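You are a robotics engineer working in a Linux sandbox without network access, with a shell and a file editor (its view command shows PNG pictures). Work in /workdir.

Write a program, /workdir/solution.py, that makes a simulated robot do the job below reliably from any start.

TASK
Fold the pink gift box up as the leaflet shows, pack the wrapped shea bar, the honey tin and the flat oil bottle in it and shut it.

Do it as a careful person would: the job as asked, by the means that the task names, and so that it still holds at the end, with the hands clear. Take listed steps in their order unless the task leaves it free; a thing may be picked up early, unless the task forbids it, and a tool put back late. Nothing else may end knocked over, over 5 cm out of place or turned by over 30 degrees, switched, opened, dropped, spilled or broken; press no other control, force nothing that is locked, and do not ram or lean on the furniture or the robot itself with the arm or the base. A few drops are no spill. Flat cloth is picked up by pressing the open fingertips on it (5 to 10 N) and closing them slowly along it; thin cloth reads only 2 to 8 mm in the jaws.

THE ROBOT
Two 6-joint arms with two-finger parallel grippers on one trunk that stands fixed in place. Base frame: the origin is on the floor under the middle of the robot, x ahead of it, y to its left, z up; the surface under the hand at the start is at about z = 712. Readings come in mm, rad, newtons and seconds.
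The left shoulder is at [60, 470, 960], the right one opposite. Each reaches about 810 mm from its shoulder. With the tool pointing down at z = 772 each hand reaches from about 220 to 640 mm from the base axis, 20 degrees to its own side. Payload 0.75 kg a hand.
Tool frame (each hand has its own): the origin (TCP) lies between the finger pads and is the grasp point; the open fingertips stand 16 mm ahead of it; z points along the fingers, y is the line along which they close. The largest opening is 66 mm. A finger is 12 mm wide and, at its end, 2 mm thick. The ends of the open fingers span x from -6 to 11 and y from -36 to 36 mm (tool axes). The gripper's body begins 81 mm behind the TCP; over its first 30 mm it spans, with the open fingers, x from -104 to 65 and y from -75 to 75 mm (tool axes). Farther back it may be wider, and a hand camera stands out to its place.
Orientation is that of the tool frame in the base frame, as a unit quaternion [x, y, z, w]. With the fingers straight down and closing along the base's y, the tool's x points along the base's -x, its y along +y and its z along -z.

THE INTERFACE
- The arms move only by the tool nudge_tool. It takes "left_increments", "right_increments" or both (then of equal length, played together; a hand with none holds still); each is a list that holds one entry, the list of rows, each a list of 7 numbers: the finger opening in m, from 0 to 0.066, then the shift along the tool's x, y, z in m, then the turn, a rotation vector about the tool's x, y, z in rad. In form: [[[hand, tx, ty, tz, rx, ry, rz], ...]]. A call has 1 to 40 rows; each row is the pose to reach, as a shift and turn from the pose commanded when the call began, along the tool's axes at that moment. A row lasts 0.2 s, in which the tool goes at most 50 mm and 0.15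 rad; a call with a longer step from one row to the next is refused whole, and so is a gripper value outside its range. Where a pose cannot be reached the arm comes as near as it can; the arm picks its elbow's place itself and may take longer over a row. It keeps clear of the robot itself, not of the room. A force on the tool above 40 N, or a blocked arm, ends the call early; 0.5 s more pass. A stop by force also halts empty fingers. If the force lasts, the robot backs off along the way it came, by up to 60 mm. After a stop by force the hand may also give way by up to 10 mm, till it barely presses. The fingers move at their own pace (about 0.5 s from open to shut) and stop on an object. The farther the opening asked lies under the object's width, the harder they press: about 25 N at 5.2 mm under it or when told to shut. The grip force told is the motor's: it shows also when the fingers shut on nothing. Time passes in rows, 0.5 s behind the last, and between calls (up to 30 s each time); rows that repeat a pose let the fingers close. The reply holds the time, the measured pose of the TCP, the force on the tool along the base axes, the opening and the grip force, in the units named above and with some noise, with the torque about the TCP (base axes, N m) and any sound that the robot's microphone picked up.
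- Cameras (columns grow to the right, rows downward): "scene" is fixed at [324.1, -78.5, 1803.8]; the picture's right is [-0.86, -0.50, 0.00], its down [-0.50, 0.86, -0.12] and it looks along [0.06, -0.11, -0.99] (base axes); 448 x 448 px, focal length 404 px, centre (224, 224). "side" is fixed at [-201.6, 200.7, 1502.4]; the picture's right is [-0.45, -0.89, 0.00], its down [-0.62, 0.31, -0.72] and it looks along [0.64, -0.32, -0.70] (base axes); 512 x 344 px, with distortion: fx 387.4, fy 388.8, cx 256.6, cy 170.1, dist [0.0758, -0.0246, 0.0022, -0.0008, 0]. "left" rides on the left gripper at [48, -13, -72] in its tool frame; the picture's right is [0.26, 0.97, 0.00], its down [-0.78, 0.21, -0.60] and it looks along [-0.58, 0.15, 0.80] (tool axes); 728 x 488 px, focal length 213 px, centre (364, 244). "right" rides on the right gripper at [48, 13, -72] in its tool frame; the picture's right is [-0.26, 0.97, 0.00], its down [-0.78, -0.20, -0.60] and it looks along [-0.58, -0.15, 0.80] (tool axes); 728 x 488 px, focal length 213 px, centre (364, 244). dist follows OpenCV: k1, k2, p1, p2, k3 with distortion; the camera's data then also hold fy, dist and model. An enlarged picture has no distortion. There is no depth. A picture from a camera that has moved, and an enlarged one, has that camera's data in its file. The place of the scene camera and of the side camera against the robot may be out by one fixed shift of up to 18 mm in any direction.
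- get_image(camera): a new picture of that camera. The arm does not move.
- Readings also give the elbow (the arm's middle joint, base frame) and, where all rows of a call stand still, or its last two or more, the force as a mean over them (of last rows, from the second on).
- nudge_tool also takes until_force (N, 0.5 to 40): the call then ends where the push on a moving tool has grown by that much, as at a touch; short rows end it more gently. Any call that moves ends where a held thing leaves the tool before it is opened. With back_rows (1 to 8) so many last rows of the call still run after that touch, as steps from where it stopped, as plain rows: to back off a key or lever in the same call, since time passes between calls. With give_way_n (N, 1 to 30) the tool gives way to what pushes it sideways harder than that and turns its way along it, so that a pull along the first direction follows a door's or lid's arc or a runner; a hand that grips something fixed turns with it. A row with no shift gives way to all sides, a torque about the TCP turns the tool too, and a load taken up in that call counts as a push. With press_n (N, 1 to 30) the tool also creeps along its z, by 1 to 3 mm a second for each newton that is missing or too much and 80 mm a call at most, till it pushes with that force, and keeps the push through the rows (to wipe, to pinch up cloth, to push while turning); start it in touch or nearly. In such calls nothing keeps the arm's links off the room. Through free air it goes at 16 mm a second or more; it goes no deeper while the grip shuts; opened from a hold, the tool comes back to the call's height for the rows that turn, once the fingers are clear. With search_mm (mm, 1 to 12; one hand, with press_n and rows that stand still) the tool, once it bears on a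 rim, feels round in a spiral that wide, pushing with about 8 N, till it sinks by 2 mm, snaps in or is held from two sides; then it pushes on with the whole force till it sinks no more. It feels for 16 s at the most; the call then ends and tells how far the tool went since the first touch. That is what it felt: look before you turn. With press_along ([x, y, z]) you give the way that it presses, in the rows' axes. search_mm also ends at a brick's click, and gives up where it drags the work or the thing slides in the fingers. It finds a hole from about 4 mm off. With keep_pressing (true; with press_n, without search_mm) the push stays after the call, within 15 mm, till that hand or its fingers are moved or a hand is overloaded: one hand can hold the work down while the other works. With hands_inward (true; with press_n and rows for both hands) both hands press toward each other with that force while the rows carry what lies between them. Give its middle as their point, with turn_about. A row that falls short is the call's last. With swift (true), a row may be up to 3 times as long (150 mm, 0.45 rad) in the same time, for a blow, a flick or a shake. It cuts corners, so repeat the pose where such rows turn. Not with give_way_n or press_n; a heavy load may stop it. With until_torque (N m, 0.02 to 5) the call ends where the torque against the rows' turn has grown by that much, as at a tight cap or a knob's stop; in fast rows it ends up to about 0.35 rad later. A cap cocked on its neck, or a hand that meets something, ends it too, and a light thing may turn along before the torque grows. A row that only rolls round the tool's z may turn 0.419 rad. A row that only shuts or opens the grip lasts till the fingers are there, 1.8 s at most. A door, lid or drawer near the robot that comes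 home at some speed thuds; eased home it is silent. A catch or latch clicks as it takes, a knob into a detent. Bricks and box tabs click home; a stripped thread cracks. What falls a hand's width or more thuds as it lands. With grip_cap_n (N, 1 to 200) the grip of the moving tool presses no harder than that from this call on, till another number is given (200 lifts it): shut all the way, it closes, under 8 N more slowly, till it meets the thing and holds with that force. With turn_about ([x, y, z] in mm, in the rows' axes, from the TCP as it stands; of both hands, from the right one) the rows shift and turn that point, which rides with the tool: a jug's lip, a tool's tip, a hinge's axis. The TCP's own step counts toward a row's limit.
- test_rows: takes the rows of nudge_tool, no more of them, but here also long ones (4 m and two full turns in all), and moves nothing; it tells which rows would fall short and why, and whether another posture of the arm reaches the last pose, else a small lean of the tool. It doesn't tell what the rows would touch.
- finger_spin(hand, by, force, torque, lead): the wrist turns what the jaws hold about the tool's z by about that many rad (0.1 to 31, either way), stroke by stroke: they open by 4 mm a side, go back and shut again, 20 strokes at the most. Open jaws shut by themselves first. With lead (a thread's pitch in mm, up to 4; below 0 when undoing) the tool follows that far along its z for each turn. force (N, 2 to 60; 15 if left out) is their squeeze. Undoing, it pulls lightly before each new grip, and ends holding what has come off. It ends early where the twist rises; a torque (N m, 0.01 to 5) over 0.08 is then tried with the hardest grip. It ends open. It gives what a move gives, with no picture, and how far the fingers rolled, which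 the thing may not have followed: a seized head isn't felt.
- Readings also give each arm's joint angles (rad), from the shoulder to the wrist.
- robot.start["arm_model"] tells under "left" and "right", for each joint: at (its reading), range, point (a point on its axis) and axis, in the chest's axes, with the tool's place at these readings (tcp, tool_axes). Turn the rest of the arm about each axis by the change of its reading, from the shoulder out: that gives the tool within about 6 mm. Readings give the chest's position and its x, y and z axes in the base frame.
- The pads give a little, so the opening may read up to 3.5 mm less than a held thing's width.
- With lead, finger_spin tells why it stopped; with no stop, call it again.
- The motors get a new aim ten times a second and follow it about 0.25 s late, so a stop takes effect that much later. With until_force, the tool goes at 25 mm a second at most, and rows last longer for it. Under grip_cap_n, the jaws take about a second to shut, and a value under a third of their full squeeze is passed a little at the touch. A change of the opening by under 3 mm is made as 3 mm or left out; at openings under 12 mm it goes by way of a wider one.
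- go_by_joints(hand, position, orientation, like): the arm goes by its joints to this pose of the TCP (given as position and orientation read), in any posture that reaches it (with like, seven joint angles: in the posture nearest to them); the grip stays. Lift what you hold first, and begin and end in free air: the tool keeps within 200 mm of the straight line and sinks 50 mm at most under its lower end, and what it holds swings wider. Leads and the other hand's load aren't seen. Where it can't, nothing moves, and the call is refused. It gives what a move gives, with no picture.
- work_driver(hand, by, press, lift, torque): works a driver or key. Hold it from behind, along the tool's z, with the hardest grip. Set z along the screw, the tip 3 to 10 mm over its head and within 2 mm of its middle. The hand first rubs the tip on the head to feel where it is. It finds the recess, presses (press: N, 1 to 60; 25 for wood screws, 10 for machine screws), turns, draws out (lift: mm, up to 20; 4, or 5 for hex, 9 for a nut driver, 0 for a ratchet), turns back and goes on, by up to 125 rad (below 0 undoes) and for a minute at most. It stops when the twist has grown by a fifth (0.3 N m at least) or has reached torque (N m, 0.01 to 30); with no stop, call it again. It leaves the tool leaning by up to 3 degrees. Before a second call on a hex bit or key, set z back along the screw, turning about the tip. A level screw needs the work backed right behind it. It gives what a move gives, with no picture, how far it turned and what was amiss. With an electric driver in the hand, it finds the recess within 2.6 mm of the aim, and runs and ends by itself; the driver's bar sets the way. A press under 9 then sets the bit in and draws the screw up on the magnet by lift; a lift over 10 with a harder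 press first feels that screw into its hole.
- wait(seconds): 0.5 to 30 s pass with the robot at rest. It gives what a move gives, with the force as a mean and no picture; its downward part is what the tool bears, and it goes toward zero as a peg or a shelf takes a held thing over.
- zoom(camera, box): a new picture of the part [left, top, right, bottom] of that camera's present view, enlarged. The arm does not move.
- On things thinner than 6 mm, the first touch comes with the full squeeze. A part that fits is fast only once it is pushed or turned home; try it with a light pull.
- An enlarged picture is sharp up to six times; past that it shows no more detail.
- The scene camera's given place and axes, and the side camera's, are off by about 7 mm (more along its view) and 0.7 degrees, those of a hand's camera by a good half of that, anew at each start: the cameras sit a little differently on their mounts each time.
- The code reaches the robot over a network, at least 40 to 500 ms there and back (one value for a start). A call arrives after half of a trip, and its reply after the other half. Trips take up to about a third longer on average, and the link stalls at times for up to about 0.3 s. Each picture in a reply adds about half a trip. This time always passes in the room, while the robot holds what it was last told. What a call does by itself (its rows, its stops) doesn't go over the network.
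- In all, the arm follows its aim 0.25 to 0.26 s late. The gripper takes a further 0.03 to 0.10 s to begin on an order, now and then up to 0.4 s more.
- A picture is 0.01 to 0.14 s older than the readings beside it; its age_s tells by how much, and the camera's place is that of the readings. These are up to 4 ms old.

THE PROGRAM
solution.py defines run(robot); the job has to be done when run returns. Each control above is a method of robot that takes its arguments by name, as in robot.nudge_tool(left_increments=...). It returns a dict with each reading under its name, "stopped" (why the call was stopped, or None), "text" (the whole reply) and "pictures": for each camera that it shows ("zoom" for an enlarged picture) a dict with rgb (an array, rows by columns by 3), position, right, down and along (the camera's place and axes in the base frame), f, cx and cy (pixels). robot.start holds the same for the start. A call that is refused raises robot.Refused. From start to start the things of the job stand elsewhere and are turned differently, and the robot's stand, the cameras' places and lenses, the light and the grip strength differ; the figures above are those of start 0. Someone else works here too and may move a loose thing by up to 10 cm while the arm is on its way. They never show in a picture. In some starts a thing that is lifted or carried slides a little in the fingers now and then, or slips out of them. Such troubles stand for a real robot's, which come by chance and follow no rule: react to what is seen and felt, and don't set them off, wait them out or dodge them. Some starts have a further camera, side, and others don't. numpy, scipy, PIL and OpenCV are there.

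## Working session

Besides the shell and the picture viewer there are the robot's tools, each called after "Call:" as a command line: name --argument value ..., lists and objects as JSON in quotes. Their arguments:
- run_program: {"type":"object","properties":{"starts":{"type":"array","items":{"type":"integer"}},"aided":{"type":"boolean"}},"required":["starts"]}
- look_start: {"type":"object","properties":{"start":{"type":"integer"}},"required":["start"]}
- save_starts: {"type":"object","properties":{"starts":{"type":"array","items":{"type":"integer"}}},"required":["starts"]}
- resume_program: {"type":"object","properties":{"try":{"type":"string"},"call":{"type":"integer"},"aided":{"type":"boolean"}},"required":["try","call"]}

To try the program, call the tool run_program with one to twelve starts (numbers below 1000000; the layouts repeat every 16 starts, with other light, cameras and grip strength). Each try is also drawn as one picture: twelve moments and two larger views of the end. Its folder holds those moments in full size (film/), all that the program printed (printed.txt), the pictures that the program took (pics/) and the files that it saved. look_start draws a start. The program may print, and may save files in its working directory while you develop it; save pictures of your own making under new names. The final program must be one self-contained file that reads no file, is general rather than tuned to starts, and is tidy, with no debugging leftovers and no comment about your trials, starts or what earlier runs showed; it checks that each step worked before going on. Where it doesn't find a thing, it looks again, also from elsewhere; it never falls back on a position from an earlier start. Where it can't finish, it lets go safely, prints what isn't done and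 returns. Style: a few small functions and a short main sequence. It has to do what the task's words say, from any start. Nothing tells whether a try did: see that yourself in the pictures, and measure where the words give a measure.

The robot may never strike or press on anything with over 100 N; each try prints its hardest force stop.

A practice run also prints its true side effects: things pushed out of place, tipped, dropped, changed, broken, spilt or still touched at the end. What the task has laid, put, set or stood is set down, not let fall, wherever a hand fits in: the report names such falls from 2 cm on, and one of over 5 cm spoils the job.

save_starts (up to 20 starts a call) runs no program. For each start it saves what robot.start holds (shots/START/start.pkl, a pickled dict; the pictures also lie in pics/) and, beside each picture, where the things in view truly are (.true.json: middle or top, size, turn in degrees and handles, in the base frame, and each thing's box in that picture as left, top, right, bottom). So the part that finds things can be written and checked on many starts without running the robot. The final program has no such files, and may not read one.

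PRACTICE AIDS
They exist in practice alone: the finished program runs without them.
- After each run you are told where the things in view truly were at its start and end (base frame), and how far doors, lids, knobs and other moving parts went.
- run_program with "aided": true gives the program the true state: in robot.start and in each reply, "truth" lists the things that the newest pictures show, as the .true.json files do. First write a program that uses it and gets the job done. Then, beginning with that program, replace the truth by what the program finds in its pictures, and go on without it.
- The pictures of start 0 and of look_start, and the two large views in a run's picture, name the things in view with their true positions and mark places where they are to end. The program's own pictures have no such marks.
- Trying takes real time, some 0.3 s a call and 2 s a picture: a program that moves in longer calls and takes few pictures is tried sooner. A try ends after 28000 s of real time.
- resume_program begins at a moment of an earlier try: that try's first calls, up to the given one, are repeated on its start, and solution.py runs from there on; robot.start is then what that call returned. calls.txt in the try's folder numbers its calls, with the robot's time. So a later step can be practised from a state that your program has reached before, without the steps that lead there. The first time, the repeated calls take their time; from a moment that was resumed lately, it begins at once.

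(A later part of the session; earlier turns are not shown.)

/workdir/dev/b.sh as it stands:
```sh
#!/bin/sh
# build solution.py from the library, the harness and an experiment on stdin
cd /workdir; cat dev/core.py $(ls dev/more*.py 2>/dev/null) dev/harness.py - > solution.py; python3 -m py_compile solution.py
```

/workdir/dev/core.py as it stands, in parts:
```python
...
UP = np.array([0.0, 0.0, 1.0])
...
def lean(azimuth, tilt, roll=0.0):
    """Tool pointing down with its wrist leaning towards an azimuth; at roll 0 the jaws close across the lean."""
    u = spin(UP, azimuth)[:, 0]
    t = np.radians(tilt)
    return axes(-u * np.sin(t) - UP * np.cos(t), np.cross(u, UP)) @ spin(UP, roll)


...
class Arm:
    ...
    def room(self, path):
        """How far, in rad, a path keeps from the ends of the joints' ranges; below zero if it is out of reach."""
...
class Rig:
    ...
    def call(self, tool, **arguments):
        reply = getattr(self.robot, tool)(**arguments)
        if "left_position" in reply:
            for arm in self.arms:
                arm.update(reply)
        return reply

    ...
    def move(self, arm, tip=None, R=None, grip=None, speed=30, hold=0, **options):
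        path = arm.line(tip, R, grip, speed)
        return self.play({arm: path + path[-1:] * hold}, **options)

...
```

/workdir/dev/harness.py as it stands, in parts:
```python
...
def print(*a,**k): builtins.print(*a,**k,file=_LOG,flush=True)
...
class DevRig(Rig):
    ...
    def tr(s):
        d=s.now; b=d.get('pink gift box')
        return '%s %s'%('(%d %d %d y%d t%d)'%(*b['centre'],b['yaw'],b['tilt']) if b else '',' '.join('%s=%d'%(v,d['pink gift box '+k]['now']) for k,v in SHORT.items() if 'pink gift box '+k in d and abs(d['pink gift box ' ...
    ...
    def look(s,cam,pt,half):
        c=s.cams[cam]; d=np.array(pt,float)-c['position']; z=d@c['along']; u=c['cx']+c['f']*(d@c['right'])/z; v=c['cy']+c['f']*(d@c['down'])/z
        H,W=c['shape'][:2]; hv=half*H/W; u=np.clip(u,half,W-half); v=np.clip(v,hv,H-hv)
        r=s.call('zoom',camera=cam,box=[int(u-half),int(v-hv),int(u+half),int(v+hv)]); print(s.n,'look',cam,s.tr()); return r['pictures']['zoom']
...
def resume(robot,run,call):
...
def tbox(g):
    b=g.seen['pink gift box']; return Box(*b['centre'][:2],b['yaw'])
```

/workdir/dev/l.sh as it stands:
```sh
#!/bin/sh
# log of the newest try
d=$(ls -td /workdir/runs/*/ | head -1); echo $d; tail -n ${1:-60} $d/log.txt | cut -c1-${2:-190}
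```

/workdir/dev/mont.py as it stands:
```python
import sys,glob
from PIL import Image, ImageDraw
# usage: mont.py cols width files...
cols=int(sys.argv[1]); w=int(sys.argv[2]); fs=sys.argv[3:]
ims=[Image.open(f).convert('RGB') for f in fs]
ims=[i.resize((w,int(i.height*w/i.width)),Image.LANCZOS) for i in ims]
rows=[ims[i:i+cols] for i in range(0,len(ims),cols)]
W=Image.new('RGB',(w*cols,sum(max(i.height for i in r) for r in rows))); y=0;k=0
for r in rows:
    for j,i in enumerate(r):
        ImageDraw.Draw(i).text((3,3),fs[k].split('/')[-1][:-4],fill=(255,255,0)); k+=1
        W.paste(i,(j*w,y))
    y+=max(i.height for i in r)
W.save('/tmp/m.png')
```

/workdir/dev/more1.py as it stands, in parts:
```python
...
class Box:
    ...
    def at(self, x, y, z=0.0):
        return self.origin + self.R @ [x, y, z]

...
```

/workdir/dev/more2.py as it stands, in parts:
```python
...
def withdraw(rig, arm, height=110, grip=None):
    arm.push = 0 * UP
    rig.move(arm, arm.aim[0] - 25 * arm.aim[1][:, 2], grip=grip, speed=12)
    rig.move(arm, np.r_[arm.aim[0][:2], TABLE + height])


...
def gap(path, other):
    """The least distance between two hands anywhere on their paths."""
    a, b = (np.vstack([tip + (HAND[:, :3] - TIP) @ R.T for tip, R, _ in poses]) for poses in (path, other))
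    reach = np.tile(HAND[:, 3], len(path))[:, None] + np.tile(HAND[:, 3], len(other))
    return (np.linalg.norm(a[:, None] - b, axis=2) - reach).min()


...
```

```bash
cd /workdir; python3 dev/mont.py 2 800 $(ls runs/042_start15/pics/*.png | tail -1) $(ls runs/042_start15/film/* | tail -1)
```

```text
(no output)
```

View /tmp/m.png

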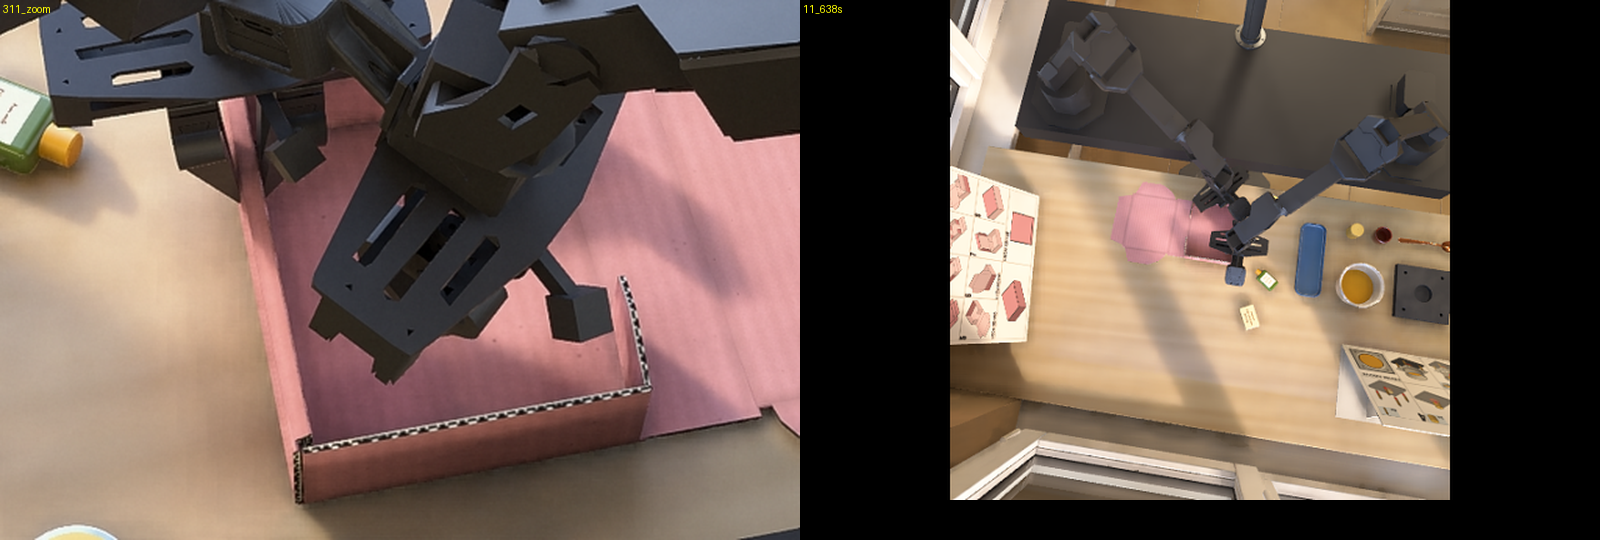

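```bash
cd /workdir; dev/b.sh <<'E'
def run(robot):
    g=resume(robot,'042_start15',253)
    L,R=g.left,g.right
    b=tbox(g)
    top=b.at(74,-66.5,53); M=lean(-100,35,180); print('gap',gap([(top,M,0)],[L.aim]),R.room([(top,M,0)]))
    g.move(R,b.at(74,0,80),M,0); g.move(R,top+12*UP)
    g.move(R,top,speed=5,hold=1)
    for f in(10,18,24,29,33):
        R.push=-f*UP; g.move(R,top-f/10*UP,hold=2)
    g.look('side',b.at(0,0),70)
E
```

```text
(no output)
```

Call:
resume_program --try "042_start15" --call 253 --aided true

```text
start 15: the program ran to its end; ended at 638 s after 9 calls; force stops 0; side effects: kit box front is still touched; kit box roll is still touched; kit box inner is still touched; picture: runs/043_start15/film.png
truly, at the start (base frame, mm): pink gift box middle [432.0, -93.0, 713.0], turned 178.0 degrees; wrapped shea bar middle [586.0, 116.0, 722.0], turned -154.0 degrees; pink gift box inside top [432.0, -94.0, 715.0], turned 178.0 degrees; honey tin middle [274.0, 125.0, 722.0], turned -2.0 degrees; flat oil bottle middle [470.0, 131.0, 721.0], turned 162.0 degrees; pink gift box right side middle [321.0, -88.0, 713.0], turned to 0.0 degrees (shut 90.0, open 0.0); pink gift box right front ear middle [325.0, 9.0, 713.0], turned to -0.0 degrees (shut 90.0, open 0.0); pink gift box right back ear middle [317.0, -183.0, 713.0], turned to 0.0 degrees (shut 90.0, open 0.0); pink gift box front wall middle [436.0, 3.0, 713.0], turned to -0.0 degrees (shut 90.0, open 0.0); pink gift box back wall middle [428.0, -188.0, 713.0], turned to -0.0 degrees (shut 90.0, open 0.0); pink gift box wall top middle [437.0, 30.0, 713.0], turned to -0.0 degrees (shut 90.0, open 0.0); pink gift box inner wall middle [438.0, 57.0, 713.0], turned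 to 0.0 degrees (shut 90.0, open 0.0); pink gift box right lid wing middle [324.0, -278.0, 713.0], turned to 0.0 degrees (shut 90.0, open 0.0); pink gift box left side middle [542.0, -97.0, 713.0], turned to 0.0 degrees (shut 90.0, open 0.0); blue dish middle [396.0, 270.0, 719.0], turned 0.0 degrees; pink gift box lid middle [424.0, -279.0, 713.0], turned to -0.0 degrees (shut 90.0, open 0.0)
truly, at the end (base frame, mm): pink gift box middle [361.0, -21.0, 713.0], turned -179.0 degrees; wrapped shea bar middle [586.0, 116.0, 722.0], turned -154.0 degrees; pink gift box inside top [361.0, -23.0, 715.0], turned -179.0 degrees; honey tin middle [248.0, 143.0, 722.0], turned 26.0 degrees; flat oil bottle middle [472.0, 148.0, 721.0], turned 145.0 degrees; pink gift box left front ear middle [418.0, 48.0, 739.0], turned to 90.0 degrees (shut 90.0, open 0.0); pink gift box right front ear middle [302.0, 46.0, 738.0], turned to 90.0 degrees (shut 90.0, open 0.0); pink gift box wall top middle [360.0, 47.0, 763.0], turned to 59.9 degrees (shut 90.0, open 0.0); pink gift box inner wall middle [360.0, 44.0, 741.0], turned to 119.6 degrees (shut 90.0, open 0.0); pink gift box front wall middle [360.0, 50.0, 738.0], turned to 90.5 degrees (shut 90.0, open 0.0); pink gift box right side middle [273.0, -23.0, 738.0], turned to 88.0 degrees (shut 90.0, open 0.0); pink gift box left side middle [448.0, -20.0, 738.0], turned to 88.0 degrees (shut 90.0, open 0.0); pink gift box left back ear middle [422.0, -91.0, 738.0], turned to 85.4 degrees (shut 90.0, open 0.0); pink gift box right back ear middle [301.0, -93.0, 738.0], turned to 84.9 degrees (shut 90.0, open 0.0); pink gift box back wall middle [362.0, -117.0, 714.0], turned to 0.1 degrees (shut 90.0, open 0.0); blue dish middle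 [396.0, 270.0, 719.0], turned 0.0 degrees
truly, parts that move: pink gift box right side turns from 90 (shut) to 0 (open) degrees: 0 at the start, 0 to 88 on the way, 88 at the end; pink gift box right front ear turns from 90 (shut) to 0 (open) degrees: -0 at the start, -0 to 91.1 on the way, 90 at the end; pink gift box right back ear turns from 90 (shut) to 0 (open) degrees: 0 at the start, 0 to 85 on the way, 84.9 at the end; pink gift box front wall turns from 90 (shut) to 0 (open) degrees: -0 at the start, -0 to 90.6 on the way, 90.5 at the end; pink gift box back wall turns from 90 (shut) to 0 (open) degrees: -0 at the start, -0 to 0.5 on the way, 0.1 at the end; pink gift box wall top turns from 90 (shut) to 0 (open) degrees: -0 at the start, -0 to 59.9 on the way, 59.9 at the end; pink gift box inner wall turns from 90 (shut) to 0 (open) degrees: 0 at the start, 0 to 124.8 on the way, 119.6 at the end; pink gift box right lid wing turns from 90 (shut) to 0 (open) degrees: 0 at the start, 0 to 0.3 on the way, 0.2 at the end
```

```bash
cd /workdir; dev/l.sh 26 250 | sed 's/LBE=[0-9]* //;s/RBE=[0-9]* //'
```

```text
/workdir/runs/043_start15/
gap 27.249736257463297 0.03252153034156777
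254 R 626s [75.8 -1.  81.3] e [ 0.8 -1.   1.3] t0.3/0.0 F [1 0 0] w 0.0 4N (360 -19 714 y180 t0) LS=87 RS=87 LFE=90 RFE=90 FW=90 WT=59 IW=120 
255 R 627s [ 76.2 -66.9  65.1] e [ 1.2 -0.4  0.1] t-0.2/0.0 F [-2 -3  1] w 0.0 4N (360 -19 714 y180 t0) LS=87 RS=87 LFE=90 RFE=90 FW=90 WT=59 IW=120 
256 R 629s [ 74.7 -70.4  58.3] e [-0.3 -3.9  5.3] t0.4/0.0 F [-1  0  4] w 0.0 4N (360 -19 714 y180 t0) LS=87 RS=87 LFE=90 RFE=90 FW=90 WT=59 IW=119 
257 R 630s [ 80.9 -75.5  54.9] e [ 6.1 -5.6  2.9] t0.1/0.0 F [ 1  7 12] w 0.0 4N (361 -21 713 y-179 t0) LS=87 RS=88 LFE=90 RFE=90 FW=90 WT=59 IW=119 
258 R 632s [ 80.8 -75.2  54.8] e [ 6.  -5.3  3.6] t0.2/0.0 F [ 2  7 18] w 0.0 4N (361 -21 713 y-179 t0) LS=88 RS=88 LFE=90 RFE=90 FW=90 WT=59 IW=119 
259 R 634s [ 80.7 -75.   54.8] e [ 5.9 -5.1  4.2] t0.0/0.0 F [ 2  7 25] w 0.0 4N (361 -21 713 y-179 t0) LS=88 RS=88 LFE=90 RFE=90 FW=90 WT=59 IW=119 
260 R 635s [ 80.8 -74.5  54.4] e [ 6.  -4.7  4.3] t-0.1/0.0 F [ 4  9 30] w 0.0 4N (361 -21 713 y-179 t0) LS=88 RS=88 LFE=90 RFE=90 FW=90 WT=59 IW=119 
261 R 637s [ 80.7 -74.4  54.4] e [ 5.9 -4.6  4.7] t-0.2/0.0 F [ 3  7 34] w 0.0 4N (361 -21 713 y-179 t0) LS=88 RS=88 LFE=90 RFE=90 FW=90 WT=59 IW=119 
262 look side (361 -21 713 y-179 t0) LS=88 RS=88 LFE=90 RFE=90 FW=90 WT=59 IW=119
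```

```bash
cd /workdir; dev/b.sh <<'E'
def run(robot):
    g=resume(robot,'042_start15',253)
    L,R=g.left,g.right
    b=tbox(g)
    top=b.at(68,-64,54)
    for r in(90,270): M=lean(180,20,r); print(r,'gap',gap([(top,M,0)],[L.aim]),R.room([(top,M,0)]),M[:,0])
    M=max((lean(180,20,r) for r in(90,270)),key=lambda M:M[1,0])
    g.move(R,b.at(68,0,80),M,0); g.move(R,top+12*UP)
    g.move(R,top,speed=5,hold=1)
    for f in(10,18,24,29,33):
        R.push=-f*UP; g.move(R,top-f/10*UP,hold=2)
    g.look('side',b.at(0,0),70)
E
```

```text
(no output)
```

Call:
resume_program --try "042_start15" --call 253 --aided true

```text
start 15: the program ran to its end; ended at 638 s after 9 calls; force stops 0; side effects: kit box front is still touched; kit box roll is still touched; kit box inner is still touched; picture: runs/044_start15/film.png
truly, at the start (base frame, mm): pink gift box middle [432.0, -93.0, 713.0], turned 178.0 degrees; wrapped shea bar middle [586.0, 116.0, 722.0], turned -154.0 degrees; pink gift box inside top [432.0, -94.0, 715.0], turned 178.0 degrees; honey tin middle [274.0, 125.0, 722.0], turned -2.0 degrees; flat oil bottle middle [470.0, 131.0, 721.0], turned 162.0 degrees; pink gift box right side middle [321.0, -88.0, 713.0], turned to 0.0 degrees (shut 90.0, open 0.0); pink gift box right front ear middle [325.0, 9.0, 713.0], turned to -0.0 degrees (shut 90.0, open 0.0); pink gift box right back ear middle [317.0, -183.0, 713.0], turned to 0.0 degrees (shut 90.0, open 0.0); pink gift box front wall middle [436.0, 3.0, 713.0], turned to -0.0 degrees (shut 90.0, open 0.0); pink gift box back wall middle [428.0, -188.0, 713.0], turned to -0.0 degrees (shut 90.0, open 0.0); pink gift box wall top middle [437.0, 30.0, 713.0], turned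 to -0.0 degrees (shut 90.0, open 0.0); pink gift box inner wall middle [438.0, 57.0, 713.0], turned to 0.0 degrees (shut 90.0, open 0.0); pink gift box right lid wing middle [324.0, -278.0, 713.0], turned to 0.0 degrees (shut 90.0, open 0.0); pink gift box left side middle [542.0, -97.0, 713.0], turned to 0.0 degrees (shut 90.0, open 0.0); blue dish middle [396.0, 270.0, 719.0], turned 0.0 degrees; pink gift box lid middle [424.0, -279.0, 713.0], turned to -0.0 degrees (shut 90.0, open 0.0)
truly, at the end (base frame, mm): pink gift box middle [360.0, -20.0, 714.0], turned 180.0 degrees; wrapped shea bar middle [586.0, 116.0, 722.0], turned -154.0 degrees; pink gift box inside top [360.0, -21.0, 715.0], turned 180.0 degrees; honey tin middle [248.0, 143.0, 722.0], turned 26.0 degrees; flat oil bottle middle [472.0, 148.0, 721.0], turned 145.0 degrees; pink gift box wall top middle [360.0, 48.0, 762.0], turned to 79.7 degrees (shut 90.0, open 0.0); pink gift box inner wall middle [360.0, 45.0, 739.0], turned to 100.7 degrees (shut 90.0, open 0.0); pink gift box front wall middle [360.0, 52.0, 738.0], turned to 90.4 degrees (shut 90.0, open 0.0); pink gift box right side middle [273.0, -19.0, 738.0], turned to 88.8 degrees (shut 90.0, open 0.0); pink gift box left side middle [447.0, -20.0, 738.0], turned to 88.8 degrees (shut 90.0, open 0.0); pink gift box left back ear middle [420.0, -90.0, 738.0], turned to 85.4 degrees (shut 90.0, open 0.0); pink gift box right back ear middle [299.0, -90.0, 738.0], turned to 84.9 degrees (shut 90.0, open 0.0); pink gift box back wall middle [359.0, -115.0, 714.0], turned to -0.2 degrees (shut 90.0, open 0.0); blue dish middle [396.0, 270.0, 719.0], turned 0.0 degrees; pink gift box lid middle [359.0, -206.0, 714.0], turned to -0.0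 degrees (shut 90.0, open 0.0); pink gift box right lid wing middle [259.0, -209.0, 714.0], turned to 0.2 degrees (shut 90.0, open 0.0)
truly, parts that move: pink gift box right side turns from 90 (shut) to 0 (open) degrees: 0 at the start, 0 to 88.8 on the way, 88.8 at the end; pink gift box right front ear turns from 90 (shut) to 0 (open) degrees: -0 at the start, -0 to 90 on the way, 89.9 at the end; pink gift box right back ear turns from 90 (shut) to 0 (open) degrees: 0 at the start, 0 to 84.9 on the way, 84.9 at the end; pink gift box front wall turns from 90 (shut) to 0 (open) degrees: -0 at the start, -0 to 90.5 on the way, 90.4 at the end; pink gift box back wall turns from 90 (shut) to 0 (open) degrees: -0 at the start, -0.3 to 0.3 on the way, -0.2 at the end; pink gift box wall top turns from 90 (shut) to 0 (open) degrees: -0 at the start, -0 to 79.7 on the way, 79.7 at the end; pink gift box inner wall turns from 90 (shut) to 0 (open) degrees: 0 at the start, 0 to 120.4 on the way, 100.7 at the end; pink gift box right lid wing turns from 90 (shut) to 0 (open) degrees: 0 at the start, 0 to 0.2 on the way, 0.2 at the end
```

```bash
cd /workdir; dev/l.sh 26 250 | sed 's/LBE=[0-9]* //;s/RBE=[0-9]* //'
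```

```text
/workdir/runs/044_start15/
90 gap 21.68002424523263 -0.03749279333581068 [ 0.  1. -0.]
270 gap 21.314051421509433 0.07347099538467006 [ 0. -1.  0.]
254 R 626s [70.  -2.2 80.9] e [ 1.  -2.2  0.9] t18.4/20.0 F [ 0 -4  0] w 0.0 4N (360 -19 714 y180 t0) LS=87 RS=87 RFE=90 FW=90 WT=59 IW=120 
255 R 628s [ 70.7 -64.1  66.2] e [ 1.7 -0.1  0.2] t19.1/20.0 F [-2 -5  1] w 0.0 4N (360 -19 714 y180 t0) LS=87 RS=87 RFE=90 FW=90 WT=59 IW=120 
256 R 630s [ 70.6 -66.2  56.6] e [ 1.6 -2.2  2.6] t19.1/20.0 F [-2 -4  4] w 0.0 4N (360 -19 714 y180 t0) LS=87 RS=87 RFE=90 FW=90 WT=59 IW=119 
257 R 631s [ 70.1 -66.5  56.2] e [ 1.1 -2.5  3.2] t19.3/20.0 F [-1  2 17] w 0.0 4N (360 -19 714 y180 t0) LS=88 RS=88 RFE=90 FW=90 WT=60 IW=119 
258 R 633s [ 69.9 -67.6  56.3] e [ 0.9 -2.6  4.1] t19.4/20.0 F [ 1  0 23] w 0.0 4N (360 -20 714 y180 t0) LS=88 RS=88 RFE=90 FW=90 WT=60 IW=118 
259 R 634s [ 69.7 -67.5  56.2] e [ 0.7 -2.5  4.6] t19.3/20.0 F [ 0  0 27] w 0.0 4N (360 -20 714 y180 t0) LS=88 RS=88 RFE=89 FW=90 WT=62 IW=117 
260 R 636s [ 69.6 -67.2  56. ] e [ 0.6 -2.2  4.9] t19.3/20.0 F [ 1  1 32] w 0.0 4N (360 -20 714 y180 t0) LS=88 RS=88 RFE=89 FW=90 WT=64 IW=115 
   TEXT ["right hand out of reach, approached as far as the arm can: row 1 (row 1: the arm would meet the robot's body; short by 6.0 mm and 0.017 rad)"]
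261 R 637s [ 69.7 -66.9  55.5] e [0. 0. 0.] t19.4/19.4 F [ 0  0 29] w 0.0 4N (360 -20 714 y180 t0) LS=88 RS=88 RFE=89 FW=90 WT=69 IW=111 
262 look side (360 -20 714 y180 t0) LS=88 RS=88 RFE=89 FW=90 WT=70 IW=109
```

```bash
cd /workdir; dev/b.sh <<'E'
def run(robot):
    g=resume(robot,'044_start15',262)
    L,R=g.left,g.right
    for i in range(6):
        r=g.call('wait',seconds=2); print(R.force,g.tr())
    R.push=0*UP; g.move(R,R.aim[0]+20*UP)
    L.push=0*UP; g.move(L,grip=30,hold=2)
    withdraw(g,L,90)
    g.look('side',tbox(g).at(0,0),70)
E
```

```text
(no output)
```

Call:
resume_program --try "044_start15" --call 262 --aided true

```text
start 15: the program ran to its end; ended at 662 s after 11 calls; force stops 0; side effects: kit box roll is still touched; picture: runs/045_start15/film.png
truly, at the start (base frame, mm): pink gift box middle [432.0, -93.0, 713.0], turned 178.0 degrees; wrapped shea bar middle [586.0, 116.0, 722.0], turned -154.0 degrees; pink gift box inside top [432.0, -94.0, 715.0], turned 178.0 degrees; honey tin middle [274.0, 125.0, 722.0], turned -2.0 degrees; flat oil bottle middle [470.0, 131.0, 721.0], turned 162.0 degrees; pink gift box right side middle [321.0, -88.0, 713.0], turned to 0.0 degrees (shut 90.0, open 0.0); pink gift box right front ear middle [325.0, 9.0, 713.0], turned to -0.0 degrees (shut 90.0, open 0.0); pink gift box right back ear middle [317.0, -183.0, 713.0], turned to 0.0 degrees (shut 90.0, open 0.0); pink gift box front wall middle [436.0, 3.0, 713.0], turned to -0.0 degrees (shut 90.0, open 0.0); pink gift box back wall middle [428.0, -188.0, 713.0], turned to -0.0 degrees (shut 90.0, open 0.0); pink gift box wall top middle [437.0, 30.0, 713.0], turned to -0.0 degrees (shut 90.0, open 0.0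); pink gift box inner wall middle [438.0, 57.0, 713.0], turned to 0.0 degrees (shut 90.0, open 0.0); pink gift box right lid wing middle [324.0, -278.0, 713.0], turned to 0.0 degrees (shut 90.0, open 0.0); pink gift box left side middle [542.0, -97.0, 713.0], turned to 0.0 degrees (shut 90.0, open 0.0); blue dish middle [396.0, 270.0, 719.0], turned 0.0 degrees; pink gift box lid middle [424.0, -279.0, 713.0], turned to -0.0 degrees (shut 90.0, open 0.0)
truly, at the end (base frame, mm): pink gift box middle [360.0, -21.0, 714.0], turned -180.0 degrees; wrapped shea bar middle [586.0, 116.0, 722.0], turned -154.0 degrees; pink gift box inside top [360.0, -23.0, 715.0], turned -180.0 degrees; honey tin middle [248.0, 143.0, 722.0], turned 26.0 degrees; flat oil bottle middle [472.0, 148.0, 721.0], turned 145.0 degrees; pink gift box right side middle [273.0, -21.0, 738.0], turned to 89.2 degrees (shut 90.0, open 0.0); pink gift box wall top middle [359.0, 46.0, 762.0], turned to 88.3 degrees (shut 90.0, open 0.0); pink gift box inner wall middle [360.0, 44.0, 738.0], turned to 92.1 degrees (shut 90.0, open 0.0); pink gift box front wall middle [359.0, 50.0, 738.0], turned to 90.6 degrees (shut 90.0, open 0.0); pink gift box left side middle [446.0, -21.0, 738.0], turned to 89.2 degrees (shut 90.0, open 0.0); pink gift box right back ear middle [300.0, -92.0, 738.0], turned to 84.9 degrees (shut 90.0, open 0.0); pink gift box left back ear middle [420.0, -91.0, 738.0], turned to 85.4 degrees (shut 90.0, open 0.0); pink gift box back wall middle [360.0, -117.0, 714.0], turned to 0.0 degrees (shut 90.0, open 0.0); blue dish middle [396.0, 270.0, 719.0], turned 0.0 degrees; pink gift box right lid wing middle [260.0, -211.0, 714.0], turned to 0.2 degrees (shut 90.0, open 0.0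); pink gift box lid middle [360.0, -207.0, 714.0], turned to -0.0 degrees (shut 90.0, open 0.0)
truly, parts that move: pink gift box right side turns from 90 (shut) to 0 (open) degrees: 0 at the start, 0 to 89.2 on the way, 89.2 at the end; pink gift box right front ear turns from 90 (shut) to 0 (open) degrees: -0 at the start, -0 to 90.1 on the way, 90.1 at the end; pink gift box right back ear turns from 90 (shut) to 0 (open) degrees: 0 at the start, 0 to 84.9 on the way, 84.9 at the end; pink gift box front wall turns from 90 (shut) to 0 (open) degrees: -0 at the start, -0 to 90.6 on the way, 90.6 at the end; pink gift box back wall turns from 90 (shut) to 0 (open) degrees: -0 at the start, -0.7 to 0.3 on the way, 0 at the end; pink gift box wall top turns from 90 (shut) to 0 (open) degrees: -0 at the start, -0 to 88.4 on the way, 88.3 at the end; pink gift box inner wall turns from 90 (shut) to 0 (open) degrees: 0 at the start, 0 to 120.4 on the way, 92.1 at the end; pink gift box right lid wing turns from 90 (shut) to 0 (open) degrees: 0 at the start, 0 to 0.2 on the way, 0.2 at the end
```

```bash
cd /workdir; dev/l.sh 26 250 | sed 's/LBE=[0-9]* //;s/RBE=[0-9]* //'
```

```text
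/workdir/runs/045_start15/
   TEXT ['heard: click, click']
[ 0.6 -2.  31.5] (360 -20 714 y180 t0) LS=88 RS=88 RFE=90 FW=90 WT=81 IW=98
[-0.9 -0.6 31.4] (360 -20 714 y180 t0) LS=89 RS=89 RFE=90 FW=90 WT=84 IW=96
[-0.7 -1.  32.3] (360 -20 714 y180 t0) LS=89 RS=89 RFE=89 FW=90 WT=86 IW=94
[-1.2 -0.5 33.8] (360 -20 714 y180 t0) LS=89 RS=89 RFE=89 FW=90 WT=87 IW=93 BW=0
[-0.5 -0.3 33. ] (360 -20 714 y180 t1) LS=89 RS=89 RFE=89 FW=90 WT=88 IW=92 BW=0
[-1.1 -0.1 33.5] (360 -20 714 y180 t1) LS=89 RS=89 RFE=89 FW=90 WT=88 IW=92 BW=0
269 R 657s [ 71.7 -62.3  54.2] e [  2.    4.6 -21.4] t18.2/19.4 F [ 2  5 13] w 0.0 4N (360 -20 713 y-180 t0) LS=89 RS=89 RFE=90 FW=90 WT=88 IW=92 
270 L 658s [-46.2 -66.5  22.9] e [-1.2  3.8  4.9] t-0.6/0.0 F [-2  1 -1] w 30.4 0N (360 -21 714 y-180 t0) LS=89 RS=89 RFE=90 FW=90 WT=88 IW=92 
271 L 660s [-45.8 -67.3  46.4] e [-0.8  3.   3.4] t-0.3/0.0 F [ 3 -4 -2] w 30.4 0N (360 -21 714 y-180 t0) LS=89 RS=89 RFE=90 FW=90 WT=88 IW=92 
272 L 661s [-45.3 -68.6  91.6] e [-0.3  1.7  1.6] t-0.1/0.0 F [ 0  0 -2] w 30.4 0N (360 -21 714 y-180 t0) LS=89 RS=89 RFE=90 FW=90 WT=88 IW=92 
273 look side (360 -21 714 y-180 t0) LS=89 RS=89 RFE=90 FW=90 WT=88 IW=92
```

```bash
cd /workdir; ls; ls dev; wc -l dev/*.py; cat dev/core.py
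```

```text
__pycache__
dev
pics
runs
shots
solution.py
start0
b.sh
cal1.py
cal2.py
cal3.py
core.py
fr.py
harness.py
kin.py
l.sh
lay.py
lib0.py
mont.py
more1.py
more2.py
off.py
pnp.py
tools.py
   16 dev/cal1.py
   33 dev/cal2.py
   24 dev/cal3.py
  272 dev/core.py
   20 dev/fr.py
   61 dev/harness.py
   27 dev/kin.py
   26 dev/lay.py
   76 dev/lib0.py
   14 dev/mont.py
   80 dev/more1.py
  152 dev/more2.py
   15 dev/off.py
   49 dev/pnp.py
    9 dev/tools.py
  874 total
import re

import cv2
import numpy as np
from scipy.ndimage import map_coordinates
from scipy.spatial.transform import Rotation

UP = np.array([0.0, 0.0, 1.0])
TIP = np.array([3.0, 0.0, 16.0])  # middle of the shut fingertips, tool frame
BODY = np.array([[x, side * y, -81] for x, y in ((-104, 30), (-20, 75), (20, 75), (65, 30)) for side in (-1, 1)])
TRUNK = (180, 840)  # the robot's own body lies behind this x and below this z
JOINTS = [0, 1, 3, 4, 5, 6]
DEAD_BAND = np.radians([0.27, 0.13, 0.19, 0.14, 0.1, 0.33])  # lag of each unloaded joint through friction
STIFFNESS = 1000 * np.array([70, 265, 210, 78, 55, 10])  # of each joint, N mm per rad


def unit(v):
    v = np.asarray(v, float)
    return v / np.linalg.norm(v)


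def turn(rotvec):
    return cv2.Rodrigues(np.asarray(rotvec, float))[0]


def turn_of(R):
    return Rotation.from_matrix(R).as_rotvec()


def spin(axis, degrees):
    return turn(unit(axis) * np.radians(degrees))


def axes(z, y):
    z = unit(z)
    y = unit(y - z * (z @ y))
    return np.column_stack([np.cross(y, z), y, z])


def lean(azimuth, tilt, roll=0.0):
    """Tool pointing down with its wrist leaning towards an azimuth; at roll 0 the jaws close across the lean."""
    u = spin(UP, azimuth)[:, 0]
    t = np.radians(tilt)
    return axes(-u * np.sin(t) - UP * np.cos(t), np.cross(u, UP)) @ spin(UP, roll)


def swung(pose, point, axis, degrees, grip=None):
    """A pose turned about a line."""
    R = spin(axis, degrees)
    return point + R @ (pose[0] - point), R @ pose[1], pose[2] if grip is None else grip


def rows_between(a, b, shift, angle):
    """How many steps of at most that shift and angle lead from one pose to another."""
    return int(max(np.linalg.norm(b[0] - a[0]) / shift, np.linalg.norm(turn_of(b[1] @ a[1].T)) / angle)) + 1


def between(a, b, steps):
    """Evenly spaced poses after a, up to b."""
    swing = turn_of(b[1] @ a[1].T)
    return [(a[0] + (b[0] - a[0]) * t, turn(swing * t) @ a[1], b[2]) for t in np.arange(1, steps + 1) / steps]


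class Arm:
    """One arm: its kinematics, the error of its readings and the pose it was last told."""

    def __init__(self, name, start):
        model = start["arm_model"][name]
        chest = np.array(start["chest position"], float)
        self.name = name
        self.side = 1 if name == "left" else -1
        self.rest = np.array(model["at"])[JOINTS]
        self.range = np.array(model["range"])[JOINTS] + [0.04, -0.04]
        self.range[[2, 4], 0] = 0.22  # clear of the stretched elbow and of the straight wrist
        self.points = np.array(model["point"])[JOINTS] + chest
        self.axes = np.array([unit(model["axis"][j]) for j in JOINTS])
        self.tcp = np.array(model["tcp"]) + chest
        self.tool = Rotation.from_matrix(np.array(model["tool_axes"]).T).as_matrix()
        self.error = np.zeros(18)  # joint zeros, base shift and turn, camera shift and turn
        self.update(start)
        self.push = np.zeros(3)  # force that the fingertips are to exert
        self.aim = (None, None, 66.0)
        self.rest_here()

    def update(self, reply):
        self.read = (np.array(reply[self.name + "_position"], float),
                     Rotation.from_quat(reply[self.name + "_orientation"]).as_matrix())
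        self.q = np.array(reply[self.name + "_joint angles"])[JOINTS]
        self.width = reply[self.name + "_gripper_width"]
        self.squeeze = reply[self.name + "_gripper_force"]
        self.force = np.array(reply[self.name + "_force"], float)

    def chain(self, q):
        """TCP, tool axes, and a point and the direction of each joint's axis."""
        R, shift, points, directions = np.eye(3), np.zeros(3), [], []
        for point, axis, angle in zip(self.points, self.axes, q - self.rest):
            points.append(R @ point + shift)
            directions.append(R @ axis)
            step = turn(axis * angle)
            shift = shift + R @ (point - step @ point)
            R = R @ step
        return R @ self.tcp + shift, R @ self.tool, np.array(points), np.array(directions)

    def effect(self, q, point):
        """How joint angles and a shift and turn of the arm's base move a point that rides on the tool."""
        _, _, points, directions = self.chain(q)
        eye = np.eye(3)
        return np.block([[np.cross(directions, point - points).T, eye, np.cross(eye, point - points[1]).T],
                         [directions.T, 0 * eye, eye]])

    def true_chain(self, q):
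        p, R, points, directions = self.chain(q + self.error[:6])
        tilt = turn(self.error[9:12])
        return tilt @ (p - points[1]) + points[1] + self.error[6:9], tilt @ R, points, directions

    def corrected(self, read, q):
        """The true TCP and tool axes behind a reading."""
        p, R = self.chain(q)[:2]
        true_p, true_R = self.true_chain(q)[:2]
        return read[0] + true_p - p, true_R @ R.T @ read[1]

    def pose(self):
        """Where the fingertips truly are, and the tool's axes."""
        p, R = self.corrected(self.read, self.q)
        return p + R @ TIP, R

    def solve(self, tip, R, q, bounded=False):
        """Joint angles near q that put the fingertips there, and by how much they miss.

        Bounded, the joints keep inside their ranges, and the tool rather leans than misses its place."""
        low, high = self.range.T if bounded else (-9, 9)
        weight = 30 if bounded else 200
        for _ in range(40):
            q = np.clip(q, low, high)
            p, now, points, directions = self.true_chain(q)
            p = p + now @ TIP
            miss = np.r_[tip - p, weight * turn_of(R @ now.T)]
            J = np.vstack([np.cross(directions, p - points).T, weight * directions.T])
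            J = J * ~((q <= low) & (miss @ J < 0) | (q >= high) & (miss @ J > 0))
            step = np.linalg.solve(J.T @ J + 9 * np.eye(6), J.T @ miss)
            if np.abs(step).max() < 5e-5:
                break
            q = q + step * min(1, 0.4 / np.abs(step).max())
        return np.clip(q, low, high), np.linalg.norm(miss)

    def posture(self, tip, R):
        """Joint angles for a pose, elbow up and with the wrist unwound."""
        away = tip - 216 * R[:, 2] - self.points[1]
        ahead = self.tcp - self.points[1]
        waist = self.rest[0] + np.arctan2(away[1], away[0]) - np.arctan2(ahead[1], ahead[0])
        q = np.array([waist, 0.6, 1.2, 0.0, 1.2, 0.0])
        q[5] = turn_of(self.chain(q)[1].T @ R)[2] * np.sign(self.axes[5] @ self.tool[:, 2])
        q = self.solve(tip, R, q)[0]
        return (q + np.pi) % (2 * np.pi) - np.pi

    def room(self, path):
        """How far, in rad, a path keeps from the ends of the joints' ranges; below zero if it is out of reach."""
        q, least = self.posture(*path[0][:2]), np.inf
        for tip, R, _ in path:
            q, miss = self.solve(tip, R, q)
            body = tip + (BODY - TIP) @ R.T
            clear = np.maximum(body[:, 0] - TRUNK[0], body[:, 2] - TRUNK[1]).min() / 100
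            least = min(least, (q - self.range[:, 0]).min(), (self.range[:, 1] - q).min(), 1 - miss, clear)
        return least

    def sag(self, q):
        """How far each joint gives under the arm's own weight."""
        p, R, points, directions = self.chain(q)
        weights = ((points[2], 9.1, 2), (points[4], 4.9, 3), (p - 90 * R[:, 2] - 2 * R[:, 0], 2.6, 6))
        return sum((np.cross(at - points, -weight * UP) * directions).sum(1) * (np.arange(6) < borne)
                   for at, weight, borne in weights) / STIFFNESS

    def rest_here(self):
        """Guesses from the readings what the motors aim at, as is needed after a stop."""
        self.told, self.sure = self.chain(self.q - self.sag(self.q))[:2], False
        self.aim_q, self.lag, self.strain = self.q, np.zeros(6), np.zeros(6)
        self.aim = (*self.pose(), self.aim[2])

    def line(self, tip=None, R=None, grip=None, speed=30, start=None):
        """Evenly spaced poses from the present aim (or from start) to a new one."""
        start = start or self.aim
        end = [old if new is None else new for old, new in zip(start, (tip, R, grip))]
        return between(start, end, rows_between(start, end, speed, min(0.11, speed / 100)))

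    def commands(self, path):
        """The poses to tell the motors so that the fingertips follow a path in spite of errors and friction."""
        out = []
        for tip, R, grip in path:
            q, miss = self.solve(tip, R, self.aim_q)
            if miss > 1 or (np.minimum(q - self.range[:, 0], self.range[:, 1] - q) < 0).any():
                q = self.solve(tip, R, self.aim_q, bounded=True)[0]
            strain = self.effect(q, tip)[:3, :6].T @ self.push / STIFFNESS
            self.lag = np.clip(self.lag + (q + strain - self.aim_q - self.strain) / np.radians(0.15), -1, 1)
            self.aim_q, self.strain = q, strain
            sag = self.sag(q)
            out.append((*self.chain(q + strain - sag + self.lag * (DEAD_BAND + 0.56 * np.abs(sag)))[:2], grip))
        return out


class Rig:
    """Both arms and the cameras."""

    def __init__(self, robot):
        self.robot = robot
        self.left, self.right = Arm("left", robot.start), Arm("right", robot.start)
        self.arms = (self.left, self.right)

    def call(self, tool, **arguments):
        reply = getattr(self.robot, tool)(**arguments)
        if "left_position" in reply:
            for arm in self.arms:
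                arm.update(reply)
        return reply

    def play(self, paths, **options):
        """Runs the arms along their paths together; returns why they were stopped, if they were."""
        count = max(len(path) for path in paths.values())
        plans = {arm: arm.commands(path + path[-1:] * (count - len(path))) for arm, path in paths.items()}
        rows = {arm: [arm.told] for arm in paths}
        for step in range(count):
            parts = max(rows_between(rows[arm][-1], plans[arm][step], 48, 0.145) for arm in paths)
            for arm in paths:
                rows[arm] += between(rows[arm][-1], plans[arm][step], parts)
        for first in range(1, max(map(len, rows.values())), 40):
            for arm in paths:
                p0, R0 = arm.told[:2]
                options[arm.name + "_increments"] = [[
                    [float(np.clip(grip, 0, 66)) / 1000, *((p - p0) @ R0 / 1000).tolist(), *turn_of(R0.T @ R).tolist()]
                    for p, R, grip in rows[arm][first:first + 40]]]
            reply = self.call("nudge_tool", **options)
            for arm in paths:
                arm.told, arm.aim = rows[arm][:first + 40][-1], paths[arm][-1]
                if f"{arm.name} hand out of reach" in reply["text"]:
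                    arm.rest_here()
            self.after(paths, reply)
            if reply["stopped"]:
                for arm in self.arms:
                    arm.rest_here()
                return reply["stopped"]

    def after(self, paths, reply):
        pass

    def move(self, arm, tip=None, R=None, grip=None, speed=30, hold=0, **options):
        path = arm.line(tip, R, grip, speed)
        return self.play({arm: path + path[-1:] * hold}, **options)

    def resync(self, arm):
        """Gives the motors a known aim again, in free air."""
        if not arm.sure and arm.room([arm.aim]) > 0.1:
            p, R = arm.told[:2]
            self.call("go_by_joints", hand=arm.name, position=p.tolist(), like=np.insert(arm.q, 2, 0).tolist(),
                      orientation=Rotation.from_matrix(R).as_quat().tolist())
            arm.sure = True

    def travel(self, arm, tip, R, grip=None, over=None):
        """Goes up, across at a safe height while the wrist turns the way its joints allow, and down to a pose."""
        over = max(arm.aim[0][2], tip[2]) if over is None else over
        start, end = np.r_[arm.aim[0][:2], max(over, arm.aim[0][2])], np.r_[tip[:2], max(over, tip[2])]
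        grip = arm.aim[2] if grip is None else grip
        path = arm.line(start)
        q0, q1 = arm.solve(start, arm.aim[1], arm.aim_q)[0], arm.posture(end, R)
        steps = int(max(np.linalg.norm(end - start) / 35, np.abs(q1 - q0).max() / 0.12)) + 1
        for t in np.arange(1, steps + 1) / steps:
            p, M = arm.true_chain(q0 + (q1 - q0) * t)[:2]
            p = p + M @ TIP
            path.append((np.r_[p[:2], max(p[2], min(start[2], end[2]))], M, grip))
        if not arm.sure:
            self.play({arm: path})
            self.resync(arm)
            path = [arm.aim]
        return self.play({arm: path + arm.line(tip, R, start=path[-1], speed=20)})
```

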